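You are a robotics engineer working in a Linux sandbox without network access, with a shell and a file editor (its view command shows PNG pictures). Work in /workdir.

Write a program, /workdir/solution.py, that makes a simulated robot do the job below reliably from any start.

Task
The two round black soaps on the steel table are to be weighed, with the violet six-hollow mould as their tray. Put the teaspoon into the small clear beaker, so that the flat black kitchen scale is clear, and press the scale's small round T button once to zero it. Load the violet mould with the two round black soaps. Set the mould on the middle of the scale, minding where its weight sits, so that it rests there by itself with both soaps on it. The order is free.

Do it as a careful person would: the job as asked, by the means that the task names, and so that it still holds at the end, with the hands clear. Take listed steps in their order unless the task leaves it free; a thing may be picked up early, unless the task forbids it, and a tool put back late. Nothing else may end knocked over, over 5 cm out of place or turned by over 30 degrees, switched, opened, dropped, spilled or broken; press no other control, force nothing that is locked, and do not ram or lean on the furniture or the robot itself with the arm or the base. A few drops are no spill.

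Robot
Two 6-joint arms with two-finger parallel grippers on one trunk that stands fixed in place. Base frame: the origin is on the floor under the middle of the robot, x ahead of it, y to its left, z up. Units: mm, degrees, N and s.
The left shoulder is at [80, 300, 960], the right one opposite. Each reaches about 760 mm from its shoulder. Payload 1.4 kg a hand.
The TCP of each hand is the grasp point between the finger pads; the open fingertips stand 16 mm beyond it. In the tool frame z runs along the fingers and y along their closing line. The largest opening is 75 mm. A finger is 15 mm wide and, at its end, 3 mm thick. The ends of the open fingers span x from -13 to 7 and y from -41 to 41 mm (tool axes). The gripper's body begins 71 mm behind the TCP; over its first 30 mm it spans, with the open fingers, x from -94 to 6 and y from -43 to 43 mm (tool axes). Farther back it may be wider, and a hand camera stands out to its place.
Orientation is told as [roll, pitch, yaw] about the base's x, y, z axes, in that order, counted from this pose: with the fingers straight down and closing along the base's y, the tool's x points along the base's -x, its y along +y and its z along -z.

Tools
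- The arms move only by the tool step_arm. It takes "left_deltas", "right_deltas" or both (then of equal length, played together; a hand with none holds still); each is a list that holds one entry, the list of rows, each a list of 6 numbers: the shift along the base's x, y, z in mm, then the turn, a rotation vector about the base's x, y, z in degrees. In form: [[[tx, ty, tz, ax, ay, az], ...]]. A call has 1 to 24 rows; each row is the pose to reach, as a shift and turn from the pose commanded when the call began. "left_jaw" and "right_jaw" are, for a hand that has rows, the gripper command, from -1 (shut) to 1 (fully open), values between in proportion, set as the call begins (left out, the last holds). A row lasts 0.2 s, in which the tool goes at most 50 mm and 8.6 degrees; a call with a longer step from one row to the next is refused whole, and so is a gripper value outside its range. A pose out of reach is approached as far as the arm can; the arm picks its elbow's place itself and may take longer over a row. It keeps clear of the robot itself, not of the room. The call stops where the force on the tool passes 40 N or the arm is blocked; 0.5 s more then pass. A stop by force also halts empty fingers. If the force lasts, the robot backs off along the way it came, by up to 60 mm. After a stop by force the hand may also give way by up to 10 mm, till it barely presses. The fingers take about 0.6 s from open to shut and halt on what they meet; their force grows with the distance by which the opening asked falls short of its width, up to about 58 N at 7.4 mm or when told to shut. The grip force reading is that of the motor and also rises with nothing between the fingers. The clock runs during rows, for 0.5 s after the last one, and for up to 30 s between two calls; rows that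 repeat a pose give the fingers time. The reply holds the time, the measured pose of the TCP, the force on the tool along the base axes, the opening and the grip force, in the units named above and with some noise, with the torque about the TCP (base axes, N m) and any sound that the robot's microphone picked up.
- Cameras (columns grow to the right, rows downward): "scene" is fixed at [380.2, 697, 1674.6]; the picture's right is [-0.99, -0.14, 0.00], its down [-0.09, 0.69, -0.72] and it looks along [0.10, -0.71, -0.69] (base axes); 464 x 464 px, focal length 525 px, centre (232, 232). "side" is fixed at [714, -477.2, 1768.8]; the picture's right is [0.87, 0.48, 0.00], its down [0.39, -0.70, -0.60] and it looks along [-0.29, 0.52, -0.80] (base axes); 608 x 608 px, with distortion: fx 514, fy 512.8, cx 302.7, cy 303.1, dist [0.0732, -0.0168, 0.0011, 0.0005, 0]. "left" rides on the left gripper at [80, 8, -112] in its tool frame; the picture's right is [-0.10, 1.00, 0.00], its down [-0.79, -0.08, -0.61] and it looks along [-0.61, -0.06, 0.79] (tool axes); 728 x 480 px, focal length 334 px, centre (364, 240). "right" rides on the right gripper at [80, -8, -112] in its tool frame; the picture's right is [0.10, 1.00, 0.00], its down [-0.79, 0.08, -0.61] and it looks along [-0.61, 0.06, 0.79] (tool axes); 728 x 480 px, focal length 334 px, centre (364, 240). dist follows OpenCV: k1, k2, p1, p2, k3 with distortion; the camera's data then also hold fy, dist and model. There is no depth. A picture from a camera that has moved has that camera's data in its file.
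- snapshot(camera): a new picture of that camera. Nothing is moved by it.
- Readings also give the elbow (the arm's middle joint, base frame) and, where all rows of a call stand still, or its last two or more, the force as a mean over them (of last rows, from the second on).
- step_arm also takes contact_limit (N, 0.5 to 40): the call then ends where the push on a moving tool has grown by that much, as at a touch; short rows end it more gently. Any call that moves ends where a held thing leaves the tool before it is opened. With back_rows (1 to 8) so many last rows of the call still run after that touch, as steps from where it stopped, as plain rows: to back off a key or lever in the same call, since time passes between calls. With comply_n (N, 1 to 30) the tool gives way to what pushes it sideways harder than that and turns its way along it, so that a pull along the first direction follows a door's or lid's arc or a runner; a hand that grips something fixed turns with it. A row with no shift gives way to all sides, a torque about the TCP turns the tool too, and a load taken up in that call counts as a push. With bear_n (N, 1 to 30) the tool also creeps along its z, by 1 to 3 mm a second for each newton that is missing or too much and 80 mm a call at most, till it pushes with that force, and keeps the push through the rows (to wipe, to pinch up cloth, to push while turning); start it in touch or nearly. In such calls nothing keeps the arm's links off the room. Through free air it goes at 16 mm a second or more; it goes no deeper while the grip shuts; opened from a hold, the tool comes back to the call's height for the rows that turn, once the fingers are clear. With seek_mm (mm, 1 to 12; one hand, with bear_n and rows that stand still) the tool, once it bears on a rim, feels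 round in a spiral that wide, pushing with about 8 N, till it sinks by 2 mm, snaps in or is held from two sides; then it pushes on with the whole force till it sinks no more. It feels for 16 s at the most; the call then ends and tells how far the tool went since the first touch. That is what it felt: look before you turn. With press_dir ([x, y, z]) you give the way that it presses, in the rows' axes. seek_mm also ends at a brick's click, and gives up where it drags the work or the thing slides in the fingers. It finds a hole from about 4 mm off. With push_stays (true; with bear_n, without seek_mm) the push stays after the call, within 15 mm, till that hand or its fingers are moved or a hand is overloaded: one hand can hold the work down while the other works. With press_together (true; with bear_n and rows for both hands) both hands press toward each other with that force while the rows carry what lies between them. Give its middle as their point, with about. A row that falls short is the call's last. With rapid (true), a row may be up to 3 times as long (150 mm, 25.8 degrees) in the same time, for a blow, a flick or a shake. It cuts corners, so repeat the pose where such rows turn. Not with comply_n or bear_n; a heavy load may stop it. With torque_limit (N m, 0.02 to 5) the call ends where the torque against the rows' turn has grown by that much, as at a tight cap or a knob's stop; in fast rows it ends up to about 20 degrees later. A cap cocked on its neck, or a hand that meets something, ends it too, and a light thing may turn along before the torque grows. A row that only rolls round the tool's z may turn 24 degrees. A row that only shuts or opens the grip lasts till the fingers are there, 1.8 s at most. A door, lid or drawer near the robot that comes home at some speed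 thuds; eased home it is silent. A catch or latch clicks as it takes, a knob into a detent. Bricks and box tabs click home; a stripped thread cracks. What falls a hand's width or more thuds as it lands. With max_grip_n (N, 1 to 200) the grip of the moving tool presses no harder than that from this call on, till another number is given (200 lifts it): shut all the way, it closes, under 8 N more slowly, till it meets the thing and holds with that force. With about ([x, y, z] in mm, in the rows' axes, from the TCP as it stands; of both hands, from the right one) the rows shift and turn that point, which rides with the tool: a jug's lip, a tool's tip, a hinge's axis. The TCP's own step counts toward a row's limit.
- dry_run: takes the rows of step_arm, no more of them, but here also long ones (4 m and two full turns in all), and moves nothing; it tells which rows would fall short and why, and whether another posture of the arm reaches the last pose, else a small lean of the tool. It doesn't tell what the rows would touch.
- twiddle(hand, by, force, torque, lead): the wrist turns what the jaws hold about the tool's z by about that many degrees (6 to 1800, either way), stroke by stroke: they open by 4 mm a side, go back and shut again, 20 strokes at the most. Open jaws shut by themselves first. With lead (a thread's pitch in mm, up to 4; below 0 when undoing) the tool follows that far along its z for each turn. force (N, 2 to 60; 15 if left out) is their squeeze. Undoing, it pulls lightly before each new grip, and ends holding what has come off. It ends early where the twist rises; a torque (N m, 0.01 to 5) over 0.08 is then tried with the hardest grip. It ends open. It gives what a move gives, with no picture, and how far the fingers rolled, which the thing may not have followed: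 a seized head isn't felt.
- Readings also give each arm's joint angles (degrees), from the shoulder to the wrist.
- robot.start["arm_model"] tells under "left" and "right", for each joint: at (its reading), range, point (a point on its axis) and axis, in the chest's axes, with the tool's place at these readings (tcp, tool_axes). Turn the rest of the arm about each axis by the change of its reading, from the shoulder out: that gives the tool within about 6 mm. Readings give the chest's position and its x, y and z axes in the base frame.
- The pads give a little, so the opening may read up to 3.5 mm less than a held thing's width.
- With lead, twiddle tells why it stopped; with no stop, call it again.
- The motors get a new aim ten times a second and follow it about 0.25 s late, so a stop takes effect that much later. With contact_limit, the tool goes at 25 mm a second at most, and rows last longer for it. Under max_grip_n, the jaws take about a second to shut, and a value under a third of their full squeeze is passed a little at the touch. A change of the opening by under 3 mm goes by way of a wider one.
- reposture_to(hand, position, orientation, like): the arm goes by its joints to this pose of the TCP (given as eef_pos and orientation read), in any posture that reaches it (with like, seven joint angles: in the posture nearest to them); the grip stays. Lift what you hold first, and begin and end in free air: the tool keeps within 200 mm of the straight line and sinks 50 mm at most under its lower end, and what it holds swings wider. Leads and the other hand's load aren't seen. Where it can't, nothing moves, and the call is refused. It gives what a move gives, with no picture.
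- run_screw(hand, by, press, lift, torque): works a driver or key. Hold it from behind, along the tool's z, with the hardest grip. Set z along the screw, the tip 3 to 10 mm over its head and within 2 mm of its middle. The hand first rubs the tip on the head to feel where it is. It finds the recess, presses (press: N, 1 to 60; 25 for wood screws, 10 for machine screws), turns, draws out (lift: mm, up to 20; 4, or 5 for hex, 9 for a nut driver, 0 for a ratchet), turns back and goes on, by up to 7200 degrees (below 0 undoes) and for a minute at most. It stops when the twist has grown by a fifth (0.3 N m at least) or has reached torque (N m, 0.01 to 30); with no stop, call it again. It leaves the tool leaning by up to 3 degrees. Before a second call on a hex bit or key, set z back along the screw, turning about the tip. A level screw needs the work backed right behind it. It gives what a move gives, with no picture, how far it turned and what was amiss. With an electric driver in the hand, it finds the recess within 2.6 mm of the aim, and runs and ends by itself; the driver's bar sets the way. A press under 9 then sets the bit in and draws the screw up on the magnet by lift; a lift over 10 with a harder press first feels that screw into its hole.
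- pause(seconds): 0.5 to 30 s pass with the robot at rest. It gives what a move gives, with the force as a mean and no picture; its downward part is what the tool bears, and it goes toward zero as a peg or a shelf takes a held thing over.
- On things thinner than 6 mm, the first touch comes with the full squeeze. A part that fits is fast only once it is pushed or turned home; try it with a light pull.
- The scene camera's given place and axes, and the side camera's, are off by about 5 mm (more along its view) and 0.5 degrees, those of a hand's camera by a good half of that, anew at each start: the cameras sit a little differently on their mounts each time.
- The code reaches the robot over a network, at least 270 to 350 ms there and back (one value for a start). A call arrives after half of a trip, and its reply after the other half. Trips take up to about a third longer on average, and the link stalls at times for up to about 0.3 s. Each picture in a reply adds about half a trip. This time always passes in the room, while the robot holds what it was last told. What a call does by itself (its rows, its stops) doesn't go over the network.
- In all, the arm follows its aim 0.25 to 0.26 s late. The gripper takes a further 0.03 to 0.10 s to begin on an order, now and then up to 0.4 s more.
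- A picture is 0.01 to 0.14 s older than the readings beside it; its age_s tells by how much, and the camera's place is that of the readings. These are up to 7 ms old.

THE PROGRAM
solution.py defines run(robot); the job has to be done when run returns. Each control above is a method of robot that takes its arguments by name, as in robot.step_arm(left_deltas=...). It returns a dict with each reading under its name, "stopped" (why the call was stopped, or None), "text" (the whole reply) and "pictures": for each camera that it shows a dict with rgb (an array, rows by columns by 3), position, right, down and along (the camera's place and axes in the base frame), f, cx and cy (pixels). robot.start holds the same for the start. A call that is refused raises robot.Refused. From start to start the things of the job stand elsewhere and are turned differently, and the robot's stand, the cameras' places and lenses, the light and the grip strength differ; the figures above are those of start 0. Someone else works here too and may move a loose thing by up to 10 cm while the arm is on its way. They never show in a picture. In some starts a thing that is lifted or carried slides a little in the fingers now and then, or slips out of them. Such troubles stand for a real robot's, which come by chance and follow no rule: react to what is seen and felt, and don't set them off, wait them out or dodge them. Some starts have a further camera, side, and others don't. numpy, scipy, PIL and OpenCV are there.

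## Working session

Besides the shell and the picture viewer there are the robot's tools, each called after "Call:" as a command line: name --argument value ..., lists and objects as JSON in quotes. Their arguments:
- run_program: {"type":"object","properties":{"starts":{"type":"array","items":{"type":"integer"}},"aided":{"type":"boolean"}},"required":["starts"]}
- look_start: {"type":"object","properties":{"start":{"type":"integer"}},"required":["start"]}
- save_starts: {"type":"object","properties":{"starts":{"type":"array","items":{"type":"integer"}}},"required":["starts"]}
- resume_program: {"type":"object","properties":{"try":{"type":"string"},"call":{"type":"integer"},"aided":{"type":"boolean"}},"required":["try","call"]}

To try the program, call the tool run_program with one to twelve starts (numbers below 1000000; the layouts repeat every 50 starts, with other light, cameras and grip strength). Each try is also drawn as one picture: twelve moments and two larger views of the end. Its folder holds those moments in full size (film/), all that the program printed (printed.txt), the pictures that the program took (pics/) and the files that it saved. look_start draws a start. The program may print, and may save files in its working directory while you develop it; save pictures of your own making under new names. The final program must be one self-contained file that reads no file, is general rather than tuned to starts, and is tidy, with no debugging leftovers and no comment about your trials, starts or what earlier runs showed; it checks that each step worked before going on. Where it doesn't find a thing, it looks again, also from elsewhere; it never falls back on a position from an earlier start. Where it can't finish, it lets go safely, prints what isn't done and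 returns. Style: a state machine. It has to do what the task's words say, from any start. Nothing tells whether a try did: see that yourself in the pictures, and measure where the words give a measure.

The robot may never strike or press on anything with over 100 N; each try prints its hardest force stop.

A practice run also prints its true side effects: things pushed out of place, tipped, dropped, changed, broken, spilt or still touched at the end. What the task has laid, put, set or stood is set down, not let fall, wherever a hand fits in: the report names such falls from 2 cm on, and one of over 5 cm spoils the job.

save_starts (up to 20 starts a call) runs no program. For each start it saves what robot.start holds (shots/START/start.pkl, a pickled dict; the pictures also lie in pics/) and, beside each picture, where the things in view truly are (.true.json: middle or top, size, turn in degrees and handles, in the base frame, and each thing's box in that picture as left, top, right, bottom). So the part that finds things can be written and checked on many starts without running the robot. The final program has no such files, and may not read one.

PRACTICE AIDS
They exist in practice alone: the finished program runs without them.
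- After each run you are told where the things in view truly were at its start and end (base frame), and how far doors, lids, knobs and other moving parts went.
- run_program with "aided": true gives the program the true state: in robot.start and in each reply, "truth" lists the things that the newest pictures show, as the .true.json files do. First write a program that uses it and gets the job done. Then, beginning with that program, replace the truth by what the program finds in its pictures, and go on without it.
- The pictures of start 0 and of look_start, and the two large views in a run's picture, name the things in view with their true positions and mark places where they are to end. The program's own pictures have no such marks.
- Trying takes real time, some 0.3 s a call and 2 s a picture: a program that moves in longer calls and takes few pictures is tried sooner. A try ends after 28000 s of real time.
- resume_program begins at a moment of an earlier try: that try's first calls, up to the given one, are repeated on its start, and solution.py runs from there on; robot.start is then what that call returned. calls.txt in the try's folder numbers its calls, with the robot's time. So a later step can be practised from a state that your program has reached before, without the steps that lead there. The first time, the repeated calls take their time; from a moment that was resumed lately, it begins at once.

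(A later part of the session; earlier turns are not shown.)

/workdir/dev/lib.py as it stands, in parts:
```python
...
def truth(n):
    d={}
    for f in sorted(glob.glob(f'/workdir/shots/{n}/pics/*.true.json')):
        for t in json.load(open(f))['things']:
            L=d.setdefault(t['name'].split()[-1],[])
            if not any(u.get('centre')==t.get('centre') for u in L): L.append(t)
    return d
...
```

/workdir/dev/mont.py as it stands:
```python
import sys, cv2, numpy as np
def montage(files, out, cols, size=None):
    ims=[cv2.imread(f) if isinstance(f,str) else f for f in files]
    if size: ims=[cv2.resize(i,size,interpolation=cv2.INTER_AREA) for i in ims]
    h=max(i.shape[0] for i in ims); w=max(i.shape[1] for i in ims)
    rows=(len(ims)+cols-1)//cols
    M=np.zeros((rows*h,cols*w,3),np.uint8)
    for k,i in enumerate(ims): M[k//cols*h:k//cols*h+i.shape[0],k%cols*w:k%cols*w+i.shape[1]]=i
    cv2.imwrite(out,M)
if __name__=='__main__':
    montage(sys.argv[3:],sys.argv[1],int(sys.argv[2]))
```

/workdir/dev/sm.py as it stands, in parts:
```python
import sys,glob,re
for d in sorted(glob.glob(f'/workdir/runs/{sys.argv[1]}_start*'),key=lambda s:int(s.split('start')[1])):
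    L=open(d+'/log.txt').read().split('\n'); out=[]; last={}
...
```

Call:
run_program --starts '[200,201,202,203,204,205,206,207,208,209,210,211]'

```text
start 200: the program ran to its end; ended at 235 s after 137 calls; force stops 0; side effects: none; picture: runs/037_start200/film.png
truly, at the start (base frame, mm): teaspoon middle [582.0, 136.0, 925.0], turned 50.0 degrees; lab beaker middle [575.0, 327.0, 947.0], turned -67.0 degrees; kitchen scale tare button middle [484.0, 95.0, 919.0], slid to -0.0 (shut 0.0, open 2.0); round charcoal soap middle [480.0, -280.0, 912.0], turned -90.0 degrees; left violet soap mould middle [520.0, -80.0, 915.0], turned 0.0 degrees; round charcoal soap middle [600.0, -280.0, 912.0], turned -90.0 degrees; kitchen scale pan top [588.0, 150.0, 918.0], turned -90.0 degrees; kitchen scale middle [570.0, 150.0, 909.0], turned -90.0 degrees
truly, at the end (base frame, mm): teaspoon middle [590.0, 342.0, 970.0], turned -121.0 degrees; lab beaker middle [575.0, 327.0, 947.0], turned -67.0 degrees; kitchen scale tare button middle [484.0, 95.0, 919.0], slid to -0.0 (shut 0.0, open 2.0); round charcoal soap middle [600.0, 110.0, 960.0], turned -61.0 degrees; left violet soap mould middle [584.0, 148.0, 933.0], turned 10.0 degrees; round charcoal soap middle [587.0, 191.0, 960.0], turned -53.0 degrees; kitchen scale pan top [588.0, 150.0, 918.0], turned -90.0 degrees; kitchen scale middle [570.0, 150.0, 909.0], turned -90.0 degrees
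truly, parts that move: kitchen scale tare button slides from 0 (shut) to 2 (open) mm: -0 at the start, -0 to 2 on the way, -0 at the end
Done.

start 201: the program ran to its end; ended at 338 s after 188 calls; force stops 0; side effects: none; picture: runs/037_start201/film.png
truly, at the start (base frame, mm): teaspoon middle [622.0, 109.0, 925.0], turned -156.0 degrees; lab beaker middle [455.0, 442.0, 947.0], turned 13.0 degrees; kitchen scale tare button middle [484.0, 95.0, 919.0], slid to -0.0 (shut 0.0, open 2.0); round charcoal soap middle [480.0, -280.0, 912.0], turned -90.0 degrees; left violet soap mould middle [520.0, -80.0, 915.0], turned 0.0 degrees; round charcoal soap middle [600.0, -280.0, 912.0], turned -90.0 degrees; kitchen scale pan top [588.0, 150.0, 918.0], turned -90.0 degrees; kitchen scale middle [570.0, 150.0, 909.0], turned -90.0 degrees
truly, at the end (base frame, mm): teaspoon middle [465.0, 444.0, 964.0], turned -172.0 degrees; lab beaker middle [455.0, 442.0, 947.0], turned 13.0 degrees; kitchen scale tare button middle [484.0, 95.0, 919.0], slid to -0.0 (shut 0.0, open 2.0); round charcoal soap middle [604.0, 112.0, 960.0], turned -52.0 degrees; left violet soap mould middle [587.0, 148.0, 933.0], turned 9.0 degrees; round charcoal soap middle [588.0, 188.0, 960.0], turned -55.0 degrees; kitchen scale pan top [588.0, 150.0, 918.0], turned -90.0 degrees; kitchen scale middle [570.0, 150.0, 909.0], turned -90.0 degrees
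truly, parts that move: kitchen scale tare button slides from 0 (shut) to 2 (open) mm: -0 at the start, -0 to 2 on the way, -0 at the end
clear_scale: the left arm was stopped: stopped in row 4 (left hand): the held thing left the tool; the commanded pose is now the measured one
Done.

start 202: the program ran to its end; ended at 352 s after 191 calls; force stops 0; side effects: none; picture: runs/037_start202/film.png
truly, at the start (base frame, mm): teaspoon middle [622.0, 128.0, 925.0], turned 119.0 degrees; lab beaker middle [452.0, 356.0, 947.0], turned -168.0 degrees; kitchen scale tare button middle [484.0, 45.0, 919.0], slid to -0.0 (shut 0.0, open 2.0); round charcoal soap middle [480.0, -330.0, 912.0], turned -90.0 degrees; left violet soap mould middle [520.0, -130.0, 915.0], turned 0.0 degrees; round charcoal soap middle [600.0, -330.0, 912.0], turned -90.0 degrees; kitchen scale pan top [588.0, 100.0, 918.0], turned -90.0 degrees; kitchen scale middle [570.0, 100.0, 909.0], turned -90.0 degrees
truly, at the end (base frame, mm): teaspoon middle [471.0, 363.0, 971.0], turned -166.0 degrees; lab beaker middle [452.0, 356.0, 947.0], turned -168.0 degrees; kitchen scale tare button middle [484.0, 45.0, 919.0], slid to -0.0 (shut 0.0, open 2.0); round charcoal soap middle [599.0, 52.0, 960.0], turned -61.0 degrees; left violet soap mould middle [582.0, 99.0, 933.0], turned 10.0 degrees; round charcoal soap middle [586.0, 139.0, 960.0], turned -55.0 degrees; kitchen scale pan top [588.0, 100.0, 918.0], turned -90.0 degrees; kitchen scale middle [570.0, 100.0, 909.0], turned -90.0 degrees
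truly, parts that move: kitchen scale tare button slides from 0 (shut) to 2 (open) mm: -0 at the start, -0 to 2 on the way, -0 at the end
clear_scale: the spoon is not where it was
Done.

start 203: the program ran to its end; ended at 301 s after 164 calls; force stops 0; side effects: none; picture: runs/037_start203/film.png
truly, at the start (base frame, mm): teaspoon middle [556.0, 98.0, 925.0], turned -174.0 degrees; lab beaker middle [467.0, 223.0, 947.0], turned -140.0 degrees; kitchen scale tare button middle [484.0, -5.0, 919.0], slid to -0.0 (shut 0.0, open 2.0); round charcoal soap middle [480.0, -380.0, 912.0], turned -90.0 degrees; left violet soap mould middle [520.0, -180.0, 915.0], turned 0.0 degrees; round charcoal soap middle [600.0, -380.0, 912.0], turned -90.0 degrees; kitchen scale pan top [588.0, 50.0, 918.0], turned -90.0 degrees; kitchen scale middle [570.0, 50.0, 909.0], turned -90.0 degrees
truly, at the end (base frame, mm): teaspoon middle [473.0, 229.0, 964.0], turned -102.0 degrees; lab beaker middle [467.0, 223.0, 947.0], turned -140.0 degrees; kitchen scale tare button middle [484.0, -5.0, 919.0], slid to -0.0 (shut 0.0, open 2.0); round charcoal soap middle [604.0, 18.0, 960.0], turned -39.0 degrees; left violet soap mould middle [585.0, 52.0, 933.0], turned 11.0 degrees; round charcoal soap middle [586.0, 92.0, 960.0], turned -52.0 degrees; kitchen scale middle [570.0, 50.0, 909.0], turned -90.0 degrees
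truly, parts that move: kitchen scale tare button slides from 0 (shut) to 2 (open) mm: -0 at the start, -0 to 2 on the way, -0 at the end; blender's run key slides from 0 (shut) to 2 (open) mm: -0 at the start, -0 to -0 on the way, -0 at the end
Done.

start 204: the program ran to its end; ended at 234 s after 141 calls; force stops 0; side effects: none; picture: runs/037_start204/film.png
truly, at the start (base frame, mm): teaspoon middle [612.0, 74.0, 925.0], turned 12.0 degrees; lab beaker middle [515.0, 307.0, 947.0], turned -51.0 degrees; kitchen scale tare button middle [484.0, 45.0, 919.0], slid to -0.0 (shut 0.0, open 2.0); round charcoal soap middle [480.0, -330.0, 912.0], turned -90.0 degrees; left violet soap mould middle [520.0, -130.0, 915.0], turned 0.0 degrees; round charcoal soap middle [600.0, -330.0, 912.0], turned -90.0 degrees; kitchen scale pan top [588.0, 100.0, 918.0], turned -90.0 degrees; kitchen scale middle [570.0, 100.0, 909.0], turned -90.0 degrees
truly, at the end (base frame, mm): teaspoon middle [528.0, 325.0, 971.0], turned -125.0 degrees; lab beaker middle [515.0, 308.0, 947.0], turned -51.0 degrees; kitchen scale tare button middle [484.0, 45.0, 919.0], slid to -0.0 (shut 0.0, open 2.0); round charcoal soap middle [604.0, 61.0, 960.0], turned -45.0 degrees; left violet soap mould middle [586.0, 97.0, 933.0], turned 10.0 degrees; round charcoal soap middle [589.0, 137.0, 960.0], turned -53.0 degrees; kitchen scale pan top [588.0, 100.0, 918.0], turned -90.0 degrees; kitchen scale middle [570.0, 100.0, 909.0], turned -90.0 degrees
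truly, parts that move: kitchen scale tare button slides from 0 (shut) to 2 (open) mm: -0 at the start, -0 to 2 on the way, -0 at the end
Done.

start 205: the program ran to its end; ended at 252 s after 153 calls; force stops 0; side effects: none; picture: runs/037_start205/film.png
truly, at the start (base frame, mm): teaspoon middle [553.0, 180.0, 925.0], turned -28.0 degrees; lab beaker middle [473.0, 423.0, 947.0], turned -124.0 degrees; kitchen scale tare button middle [484.0, 95.0, 919.0], slid to -0.0 (shut 0.0, open 2.0); round charcoal soap middle [480.0, -280.0, 912.0], turned -90.0 degrees; left violet soap mould middle [520.0, -80.0, 915.0], turned 0.0 degrees; round charcoal soap middle [600.0, -280.0, 912.0], turned -90.0 degrees; kitchen scale pan top [588.0, 150.0, 918.0], turned -90.0 degrees; kitchen scale middle [570.0, 150.0, 909.0], turned -90.0 degrees
truly, at the end (base frame, mm): teaspoon middle [467.0, 428.0, 964.0], turned -47.0 degrees; lab beaker middle [473.0, 424.0, 947.0], turned -125.0 degrees; kitchen scale tare button middle [484.0, 95.0, 919.0], slid to -0.0 (shut 0.0, open 2.0); round charcoal soap middle [599.0, 108.0, 960.0], turned -59.0 degrees; left violet soap mould middle [584.0, 147.0, 933.0], turned 10.0 degrees; round charcoal soap middle [585.0, 187.0, 960.0], turned -54.0 degrees; kitchen scale pan top [588.0, 150.0, 918.0], turned -90.0 degrees; kitchen scale middle [570.0, 150.0, 909.0], turned -90.0 degrees
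truly, parts that move: kitchen scale tare button slides from 0 (shut) to 2 (open) mm: -0 at the start, -0 to 2 on the way, -0 at the end; blender's run key slides from 0 (shut) to 2 (open) mm: -0 at the start, -0 to -0 on the way, -0 at the end
load_soap: the soap 2 is not where it was
Done.

start 206: the program ran to its end; ended at 580 s after 293 calls; force stops 0; side effects: none; picture: runs/037_start206/film.png
truly, at the start (base frame, mm): teaspoon middle [616.0, 64.0, 925.0], turned 154.0 degrees; lab beaker middle [480.0, 271.0, 947.0], turned 31.0 degrees; kitchen scale tare button middle [484.0, 45.0, 919.0], slid to -0.0 (shut 0.0, open 2.0); round charcoal soap middle [480.0, -330.0, 912.0], turned -90.0 degrees; left violet soap mould middle [520.0, -130.0, 915.0], turned 0.0 degrees; round charcoal soap middle [600.0, -330.0, 912.0], turned -90.0 degrees; kitchen scale pan top [588.0, 100.0, 918.0], turned -90.0 degrees; kitchen scale middle [570.0, 100.0, 909.0], turned -90.0 degrees
truly, at the end (base frame, mm): teaspoon middle [495.0, 286.0, 969.0], turned -144.0 degrees; lab beaker middle [481.0, 271.0, 947.0], turned 31.0 degrees; kitchen scale tare button middle [484.0, 45.0, 919.0], slid to -0.0 (shut 0.0, open 2.0); round charcoal soap middle [604.0, 60.0, 960.0], turned -61.0 degrees; left violet soap mould middle [588.0, 106.0, 933.0], turned 10.0 degrees; round charcoal soap middle [587.0, 144.0, 960.0], turned -52.0 degrees; kitchen scale pan top [588.0, 100.0, 918.0], turned -90.0 degrees; kitchen scale middle [570.0, 100.0, 909.0], turned -90.0 degrees
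truly, parts that move: kitchen scale tare button slides from 0 (shut) to 2 (open) mm: -0 at the start, -0 to 2 on the way, -0 at the end; induction plate heat dial turns from 210 (shut) to 0 (open) degrees: 210 at the start, 210 to 210 on the way, 210 at the end
insert_spoon: the left arm was stopped: stopped in row 24 (left hand): the held thing left the tool; the commanded pose is now the measured one
clear_scale: the spoon is not where it was
insert_spoon: the beaker is out of reach with this grip
Done.

start 207: the program ran to its end; ended at 256 s after 143 calls; force stops 0; side effects: none; picture: runs/037_start207/film.png
truly, at the start (base frame, mm): teaspoon middle [639.0, 108.0, 925.0], turned -54.0 degrees; lab beaker middle [523.0, 353.0, 947.0], turned 65.0 degrees; kitchen scale tare button middle [484.0, 45.0, 919.0], slid to -0.0 (shut 0.0, open 2.0); round charcoal soap middle [480.0, -330.0, 912.0], turned -90.0 degrees; left violet soap mould middle [520.0, -130.0, 915.0], turned 0.0 degrees; round charcoal soap middle [600.0, -330.0, 912.0], turned -90.0 degrees; kitchen scale pan top [588.0, 100.0, 918.0], turned -90.0 degrees; kitchen scale middle [570.0, 100.0, 909.0], turned -90.0 degrees
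truly, at the end (base frame, mm): teaspoon middle [526.0, 363.0, 964.0], turned -124.0 degrees; lab beaker middle [521.0, 355.0, 947.0], turned 64.0 degrees; kitchen scale tare button middle [484.0, 45.0, 919.0], slid to -0.0 (shut 0.0, open 2.0); round charcoal soap middle [600.0, 67.0, 960.0], turned -59.0 degrees; left violet soap mould middle [585.0, 104.0, 933.0], turned 11.0 degrees; round charcoal soap middle [586.0, 147.0, 960.0], turned -52.0 degrees; kitchen scale pan top [588.0, 100.0, 918.0], turned -90.0 degrees; kitchen scale middle [570.0, 100.0, 909.0], turned -90.0 degrees
truly, parts that move: kitchen scale tare button slides from 0 (shut) to 2 (open) mm: -0 at the start, -0 to 2 on the way, -0 at the end; blender's run key slides from 0 (shut) to 2 (open) mm: -0 at the start, -0 to -0 on the way, -0 at the end
Done.

start 208: the program ran to its end; ended at 259 s after 148 calls; force stops 0; side effects: none; picture: runs/037_start208/film.png
truly, at the start (base frame, mm): teaspoon middle [598.0, 2.0, 925.0], turned -9.0 degrees; lab beaker middle [575.0, 334.0, 947.0], turned -14.0 degrees; kitchen scale tare button middle [484.0, -5.0, 919.0], slid to -0.0 (shut 0.0, open 2.0); round charcoal soap middle [480.0, -380.0, 912.0], turned -90.0 degrees; left violet soap mould middle [520.0, -180.0, 915.0], turned 0.0 degrees; round charcoal soap middle [600.0, -380.0, 912.0], turned -90.0 degrees; kitchen scale pan top [588.0, 50.0, 918.0], turned -90.0 degrees; kitchen scale middle [570.0, 50.0, 909.0], turned -90.0 degrees
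truly, at the end (base frame, mm): teaspoon middle [568.0, 329.0, 965.0], turned 6.0 degrees; lab beaker middle [575.0, 334.0, 947.0], turned -14.0 degrees; kitchen scale tare button middle [484.0, -5.0, 919.0], slid to -0.0 (shut 0.0, open 2.0); round charcoal soap middle [599.0, 14.0, 960.0], turned -39.0 degrees; left violet soap mould middle [582.0, 52.0, 933.0], turned 10.0 degrees; round charcoal soap middle [584.0, 93.0, 960.0], turned -53.0 degrees; kitchen scale middle [570.0, 50.0, 909.0], turned -90.0 degrees
truly, parts that move: kitchen scale tare button slides from 0 (shut) to 2 (open) mm: -0 at the start, -0 to 2 on the way, -0 at the end; blender's run key slides from 0 (shut) to 2 (open) mm: -0 at the start, -0 to -0 on the way, -0 at the end
Done.

start 209: the program ran to its end; ended at 231 s after 143 calls; force stops 0; side effects: none; picture: runs/037_start209/film.png
truly, at the start (base frame, mm): teaspoon middle [502.0, 131.0, 925.0], turned -158.0 degrees; lab beaker middle [584.0, 333.0, 947.0], turned -51.0 degrees; kitchen scale tare button middle [434.0, 45.0, 919.0], slid to -0.0 (shut 0.0, open 2.0); round charcoal soap middle [430.0, -330.0, 912.0], turned -90.0 degrees; left violet soap mould middle [470.0, -130.0, 915.0], turned 0.0 degrees; round charcoal soap middle [550.0, -330.0, 912.0], turned -90.0 degrees; kitchen scale pan top [538.0, 100.0, 918.0], turned -90.0 degrees; kitchen scale middle [520.0, 100.0, 909.0], turned -90.0 degrees; splash goggles middle [716.0, 491.0, 919.0], turned -87.0 degrees
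truly, at the end (base frame, mm): teaspoon middle [593.0, 335.0, 964.0], turned 176.0 degrees; lab beaker middle [584.0, 333.0, 947.0], turned -51.0 degrees; kitchen scale tare button middle [434.0, 45.0, 919.0], slid to -0.0 (shut 0.0, open 2.0); round charcoal soap middle [555.0, 66.0, 960.0], turned -34.0 degrees; left violet soap mould middle [535.0, 99.0, 933.0], turned 9.0 degrees; round charcoal soap middle [538.0, 139.0, 960.0], turned -51.0 degrees; kitchen scale pan top [538.0, 100.0, 918.0], turned -90.0 degrees; kitchen scale middle [520.0, 100.0, 909.0], turned -90.0 degrees
truly, parts that move: kitchen scale tare button slides from 0 (shut) to 2 (open) mm: -0 at the start, -0 to 2 on the way, -0 at the end; induction plate heat dial turns from 210 (shut) to 0 (open) degrees: 210 at the start, 210 to 210 on the way, 210 at the end
Done.

start 210: the program ran to its end; ended at 318 s after 177 calls; force stops 0; side effects: none; picture: runs/037_start210/film.png
truly, at the start (base frame, mm): teaspoon middle [596.0, 73.0, 925.0], turned -169.0 degrees; lab beaker middle [612.0, 354.0, 947.0], turned 35.0 degrees; kitchen scale tare button middle [534.0, 45.0, 919.0], slid to -0.0 (shut 0.0, open 2.0); round charcoal soap middle [530.0, -330.0, 912.0], turned -90.0 degrees; left violet soap mould middle [570.0, -130.0, 915.0], turned 0.0 degrees; round charcoal soap middle [650.0, -330.0, 912.0], turned -90.0 degrees; kitchen scale pan top [638.0, 100.0, 918.0], turned -90.0 degrees; kitchen scale middle [620.0, 100.0, 909.0], turned -90.0 degrees; splash goggles middle [816.0, 491.0, 919.0], turned -87.0 degrees
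truly, at the end (base frame, mm): teaspoon middle [618.0, 361.0, 964.0], turned -139.0 degrees; lab beaker middle [612.0, 354.0, 947.0], turned 35.0 degrees; kitchen scale tare button middle [534.0, 45.0, 919.0], slid to -0.0 (shut 0.0, open 2.0); round charcoal soap middle [652.0, 60.0, 960.0], turned -58.0 degrees; left violet soap mould middle [636.0, 97.0, 933.0], turned 9.0 degrees; round charcoal soap middle [637.0, 136.0, 960.0], turned -54.0 degrees; kitchen scale pan top [638.0, 100.0, 918.0], turned -90.0 degrees; kitchen scale middle [620.0, 100.0, 909.0], turned -90.0 degrees
truly, parts that move: kitchen scale tare button slides from 0 (shut) to 2 (open) mm: -0 at the start, -0 to 2 on the way, -0 at the end
insert_spoon: the beaker is out of reach with this grip
Done.

start 211: the program ran to its end; ended at 322 s after 188 calls; force stops 0; side effects: none; picture: runs/037_start211/film.png
truly, at the start (base frame, mm): teaspoon middle [600.0, 121.0, 925.0], turned -3.0 degrees; lab beaker middle [555.0, 291.0, 947.0], turned -10.0 degrees; kitchen scale tare button middle [484.0, 95.0, 919.0], slid to -0.0 (shut 0.0, open 2.0); round charcoal soap middle [480.0, -280.0, 912.0], turned -90.0 degrees; left violet soap mould middle [520.0, -80.0, 915.0], turned 0.0 degrees; round charcoal soap middle [600.0, -280.0, 912.0], turned -90.0 degrees; kitchen scale pan top [588.0, 150.0, 918.0], turned -90.0 degrees; kitchen scale middle [570.0, 150.0, 909.0], turned -90.0 degrees
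truly, at the end (base frame, mm): teaspoon middle [556.0, 333.0, 964.0], turned -83.0 degrees; lab beaker middle [557.0, 326.0, 947.0], turned -10.0 degrees; kitchen scale tare button middle [484.0, 95.0, 919.0], slid to -0.0 (shut 0.0, open 2.0); round charcoal soap middle [608.0, 111.0, 960.0], turned -62.0 degrees; left violet soap mould middle [593.0, 147.0, 933.0], turned 10.0 degrees; round charcoal soap middle [593.0, 187.0, 960.0], turned -58.0 degrees; kitchen scale pan top [588.0, 150.0, 918.0], turned -90.0 degrees; kitchen scale middle [570.0, 150.0, 909.0], turned -90.0 degrees
truly, parts that move: kitchen scale tare button slides from 0 (shut) to 2 (open) mm: -0 at the start, -0 to 2 on the way, -0 at the end; blender's run key slides from 0 (shut) to 2 (open) mm: -0 at the start, -0 to -0 on the way, -0 at the end
insert_spoon: the left arm was stopped: stopped in row 9 (left hand): the held thing left the tool; the commanded pose is now the measured one
Done.
```

```bash
cd /workdir/dev; cat ../runs/037_start200/pics/$(ls ../runs/037_start200/pics | grep json | tail -1) | head -c 600; echo; cat > fin.py <<'E'
# fin.py RUN : the display in the last hand pictures, and the end of the film
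import sys,glob,json,cv2,numpy as np
from mont import montage
ims=[]
for d in sorted(glob.glob(f'/workdir/runs/{sys.argv[1]}_start*')):
    best=None
    for f in sorted(glob.glob(d+'/pics/*_left.png')+glob.glob(d+'/pics/*_right.png'))[-4:]:
        im=cv2.imread(f); b,g,r=[c.astype(int) for c in cv2.split(cv2.GaussianBlur(im,(0,0),1.5))]
        vio=((np.minimum(r,b)-g)>45).astype(np.uint8); near=cv2.dilate(vio,np.ones((61,61)))
        m=((g-(r+b)/2>5)&(g>70)&(near>0)).astype(np.uint8); m=cv2.morphologyEx(m,cv2.MORPH_CLOSE,np.ones((7,7)))
        n,l,st,c=cv2.connectedComponentsWithStats(m)
        for k in range(1,n):
            ringm=(cv2.dilate((l==k).astype(np.uint8),np.ones((15,15)))>0)&~(cv2.dilate((l==k).astype(np.uint8),np.ones((7,7)))>0)
            if 300<st[k,4]<5000 and np.median(g[ringm])<.6*np.median(g[l==k]) and (best is None or st[k,4]>best[0]): best=st[k,4],im,c[k]
    if best:
        M=np.array([[2,0,110-2*best[2][0]],[0,2,70-2*best[2][1]]]); t=cv2.warpAffine(best[1],M,(220,140),flags=cv2.INTER_CUBIC)
    else: t=np.zeros((140,220,3),np.uint8)
    e=cv2.imread(sorted(glob.glob(d+'/pics/*_scene.png'))[-1]); e=cv2.resize(e[110:370,70:400],(220,173),interpolation=cv2.INTER_AREA)
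    t=np.vstack([t,e]); cv2.putText(t,d[-3:],(4,14),0,.5,(0,255,0)); ims.append(t)
montage(ims,'m.png',6)
E
python3 fin.py 037
```

```text
{"position": [369.6, 319.0, 1157.8], "right": [0.0244, 0.9982, 0.0562], "down": [0.4205, -0.0613, 0.9052], "along": [0.9069, 0.0015, -0.4213], "f": 333.5, "cx": 364.0, "cy": 240.0, "age_s": 0.055}
```

View /workdir/dev/m.png

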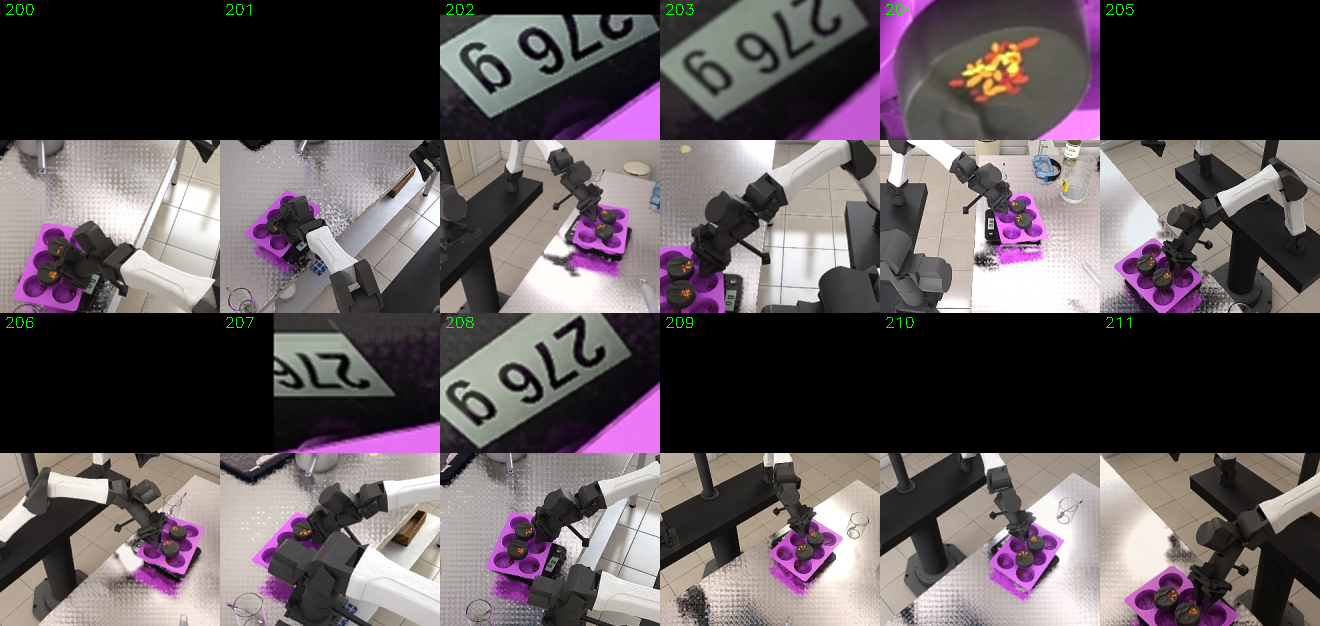

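View /workdir/runs/037_start206/film.png

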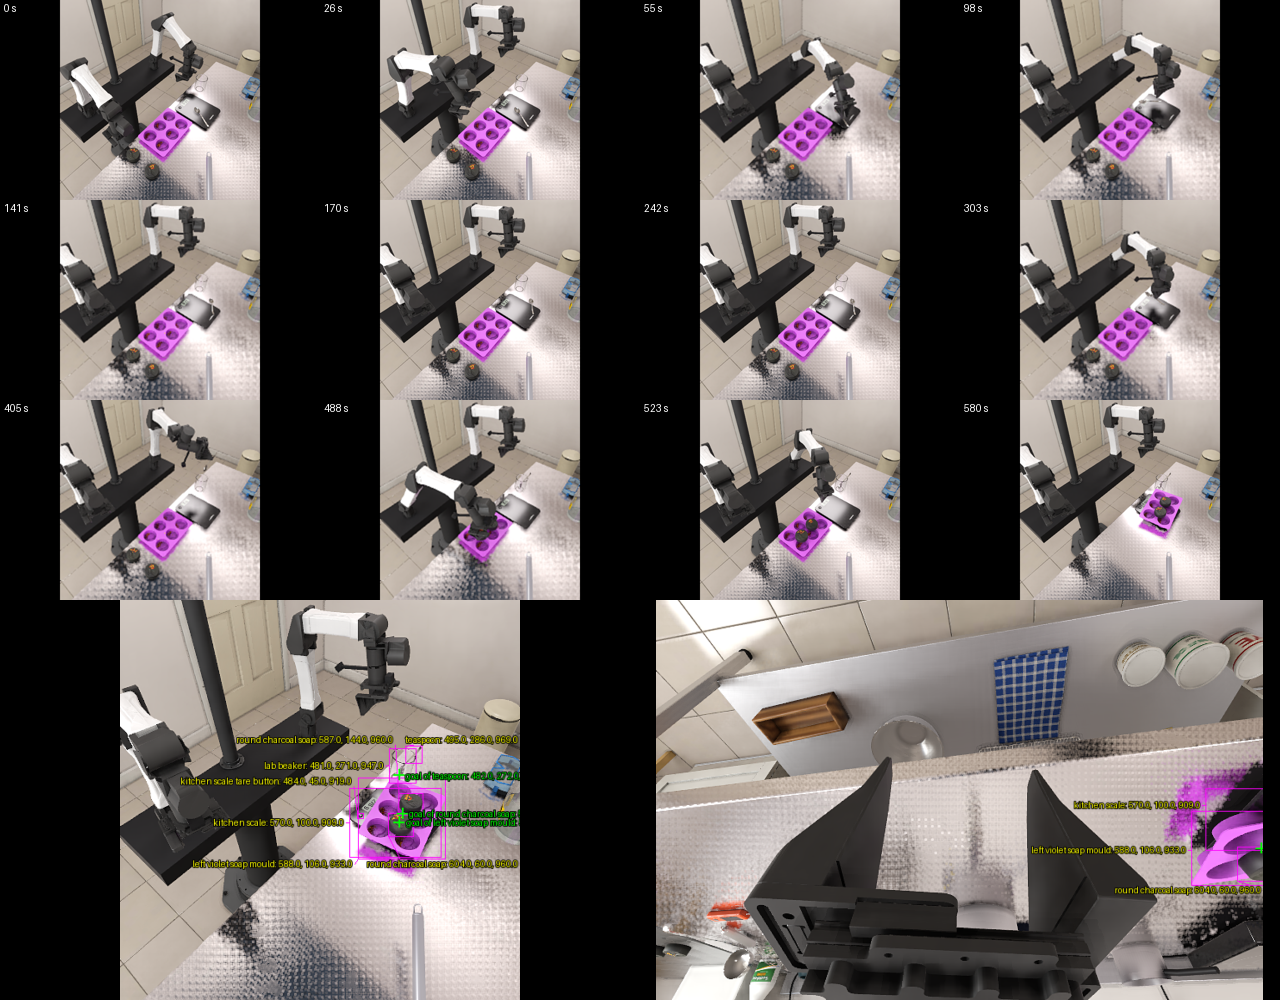

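```bash
cd /workdir/dev; cat > fin.py <<'E'
# fin.py RUN : the display in the pictures taken after the mould was set down
import sys,glob,json,cv2,numpy as np
from mont import montage
from lib import truth
ims=[]
for d in sorted(glob.glob(f'/workdir/runs/{sys.argv[1]}_start*')):
    n=int(d.split('start')[1]); S=np.array([t['centre'] for t in truth(n%50)['scale'] if 'centre' in t][0]); P=np.array([S[0]-86.5,S[1],918.])
    F=sorted(glob.glob(d+'/pics/*.png')); last=max(i for i,f in enumerate(F) if f.endswith(('scene.png','side.png'))); best=None
    for f in F[last+1:]:
        c=json.load(open(f[:-3]+'json')); R=np.array([c[k] for k in('right','down','along')]); q=R@(P-c['position'])
        if q[2]<50: continue
        u=q[:2]/q[2]*c['f']+[c['cx'],c['cy']]; sc=min(u[0],728-u[0],u[1]+10,290-u[1])
        if best is None or sc>best[0]: best=sc,f,u,q[2]
    t=np.zeros((150,220,3),np.uint8)
    if best and best[0]>0:
        k=best[3]/190; t=cv2.warpAffine(cv2.imread(best[1]),np.array([[-k,0,110+k*best[2][0]],[0,-k,75+k*best[2][1]]]),(220,150),flags=cv2.INTER_CUBIC)
    e=cv2.imread(sorted(glob.glob(d+'/film/*.png'))[-1]); b,g,r=[c.astype(int) for c in cv2.split(e)]; y,x=np.median(np.nonzero(np.minimum(r,b)-g>70),1)
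    e=cv2.warpAffine(e,np.array([[1.15,0,110-1.15*x],[0,1.15,110-1.15*y]]),(220,220),flags=cv2.INTER_CUBIC)
    t=np.vstack([t,e]); cv2.putText(t,d[-3:],(4,14),0,.5,(0,255,0)); ims.append(t)
montage(ims,'m.png',6)
E
python3 fin.py 037
```

```text
(no output)
```

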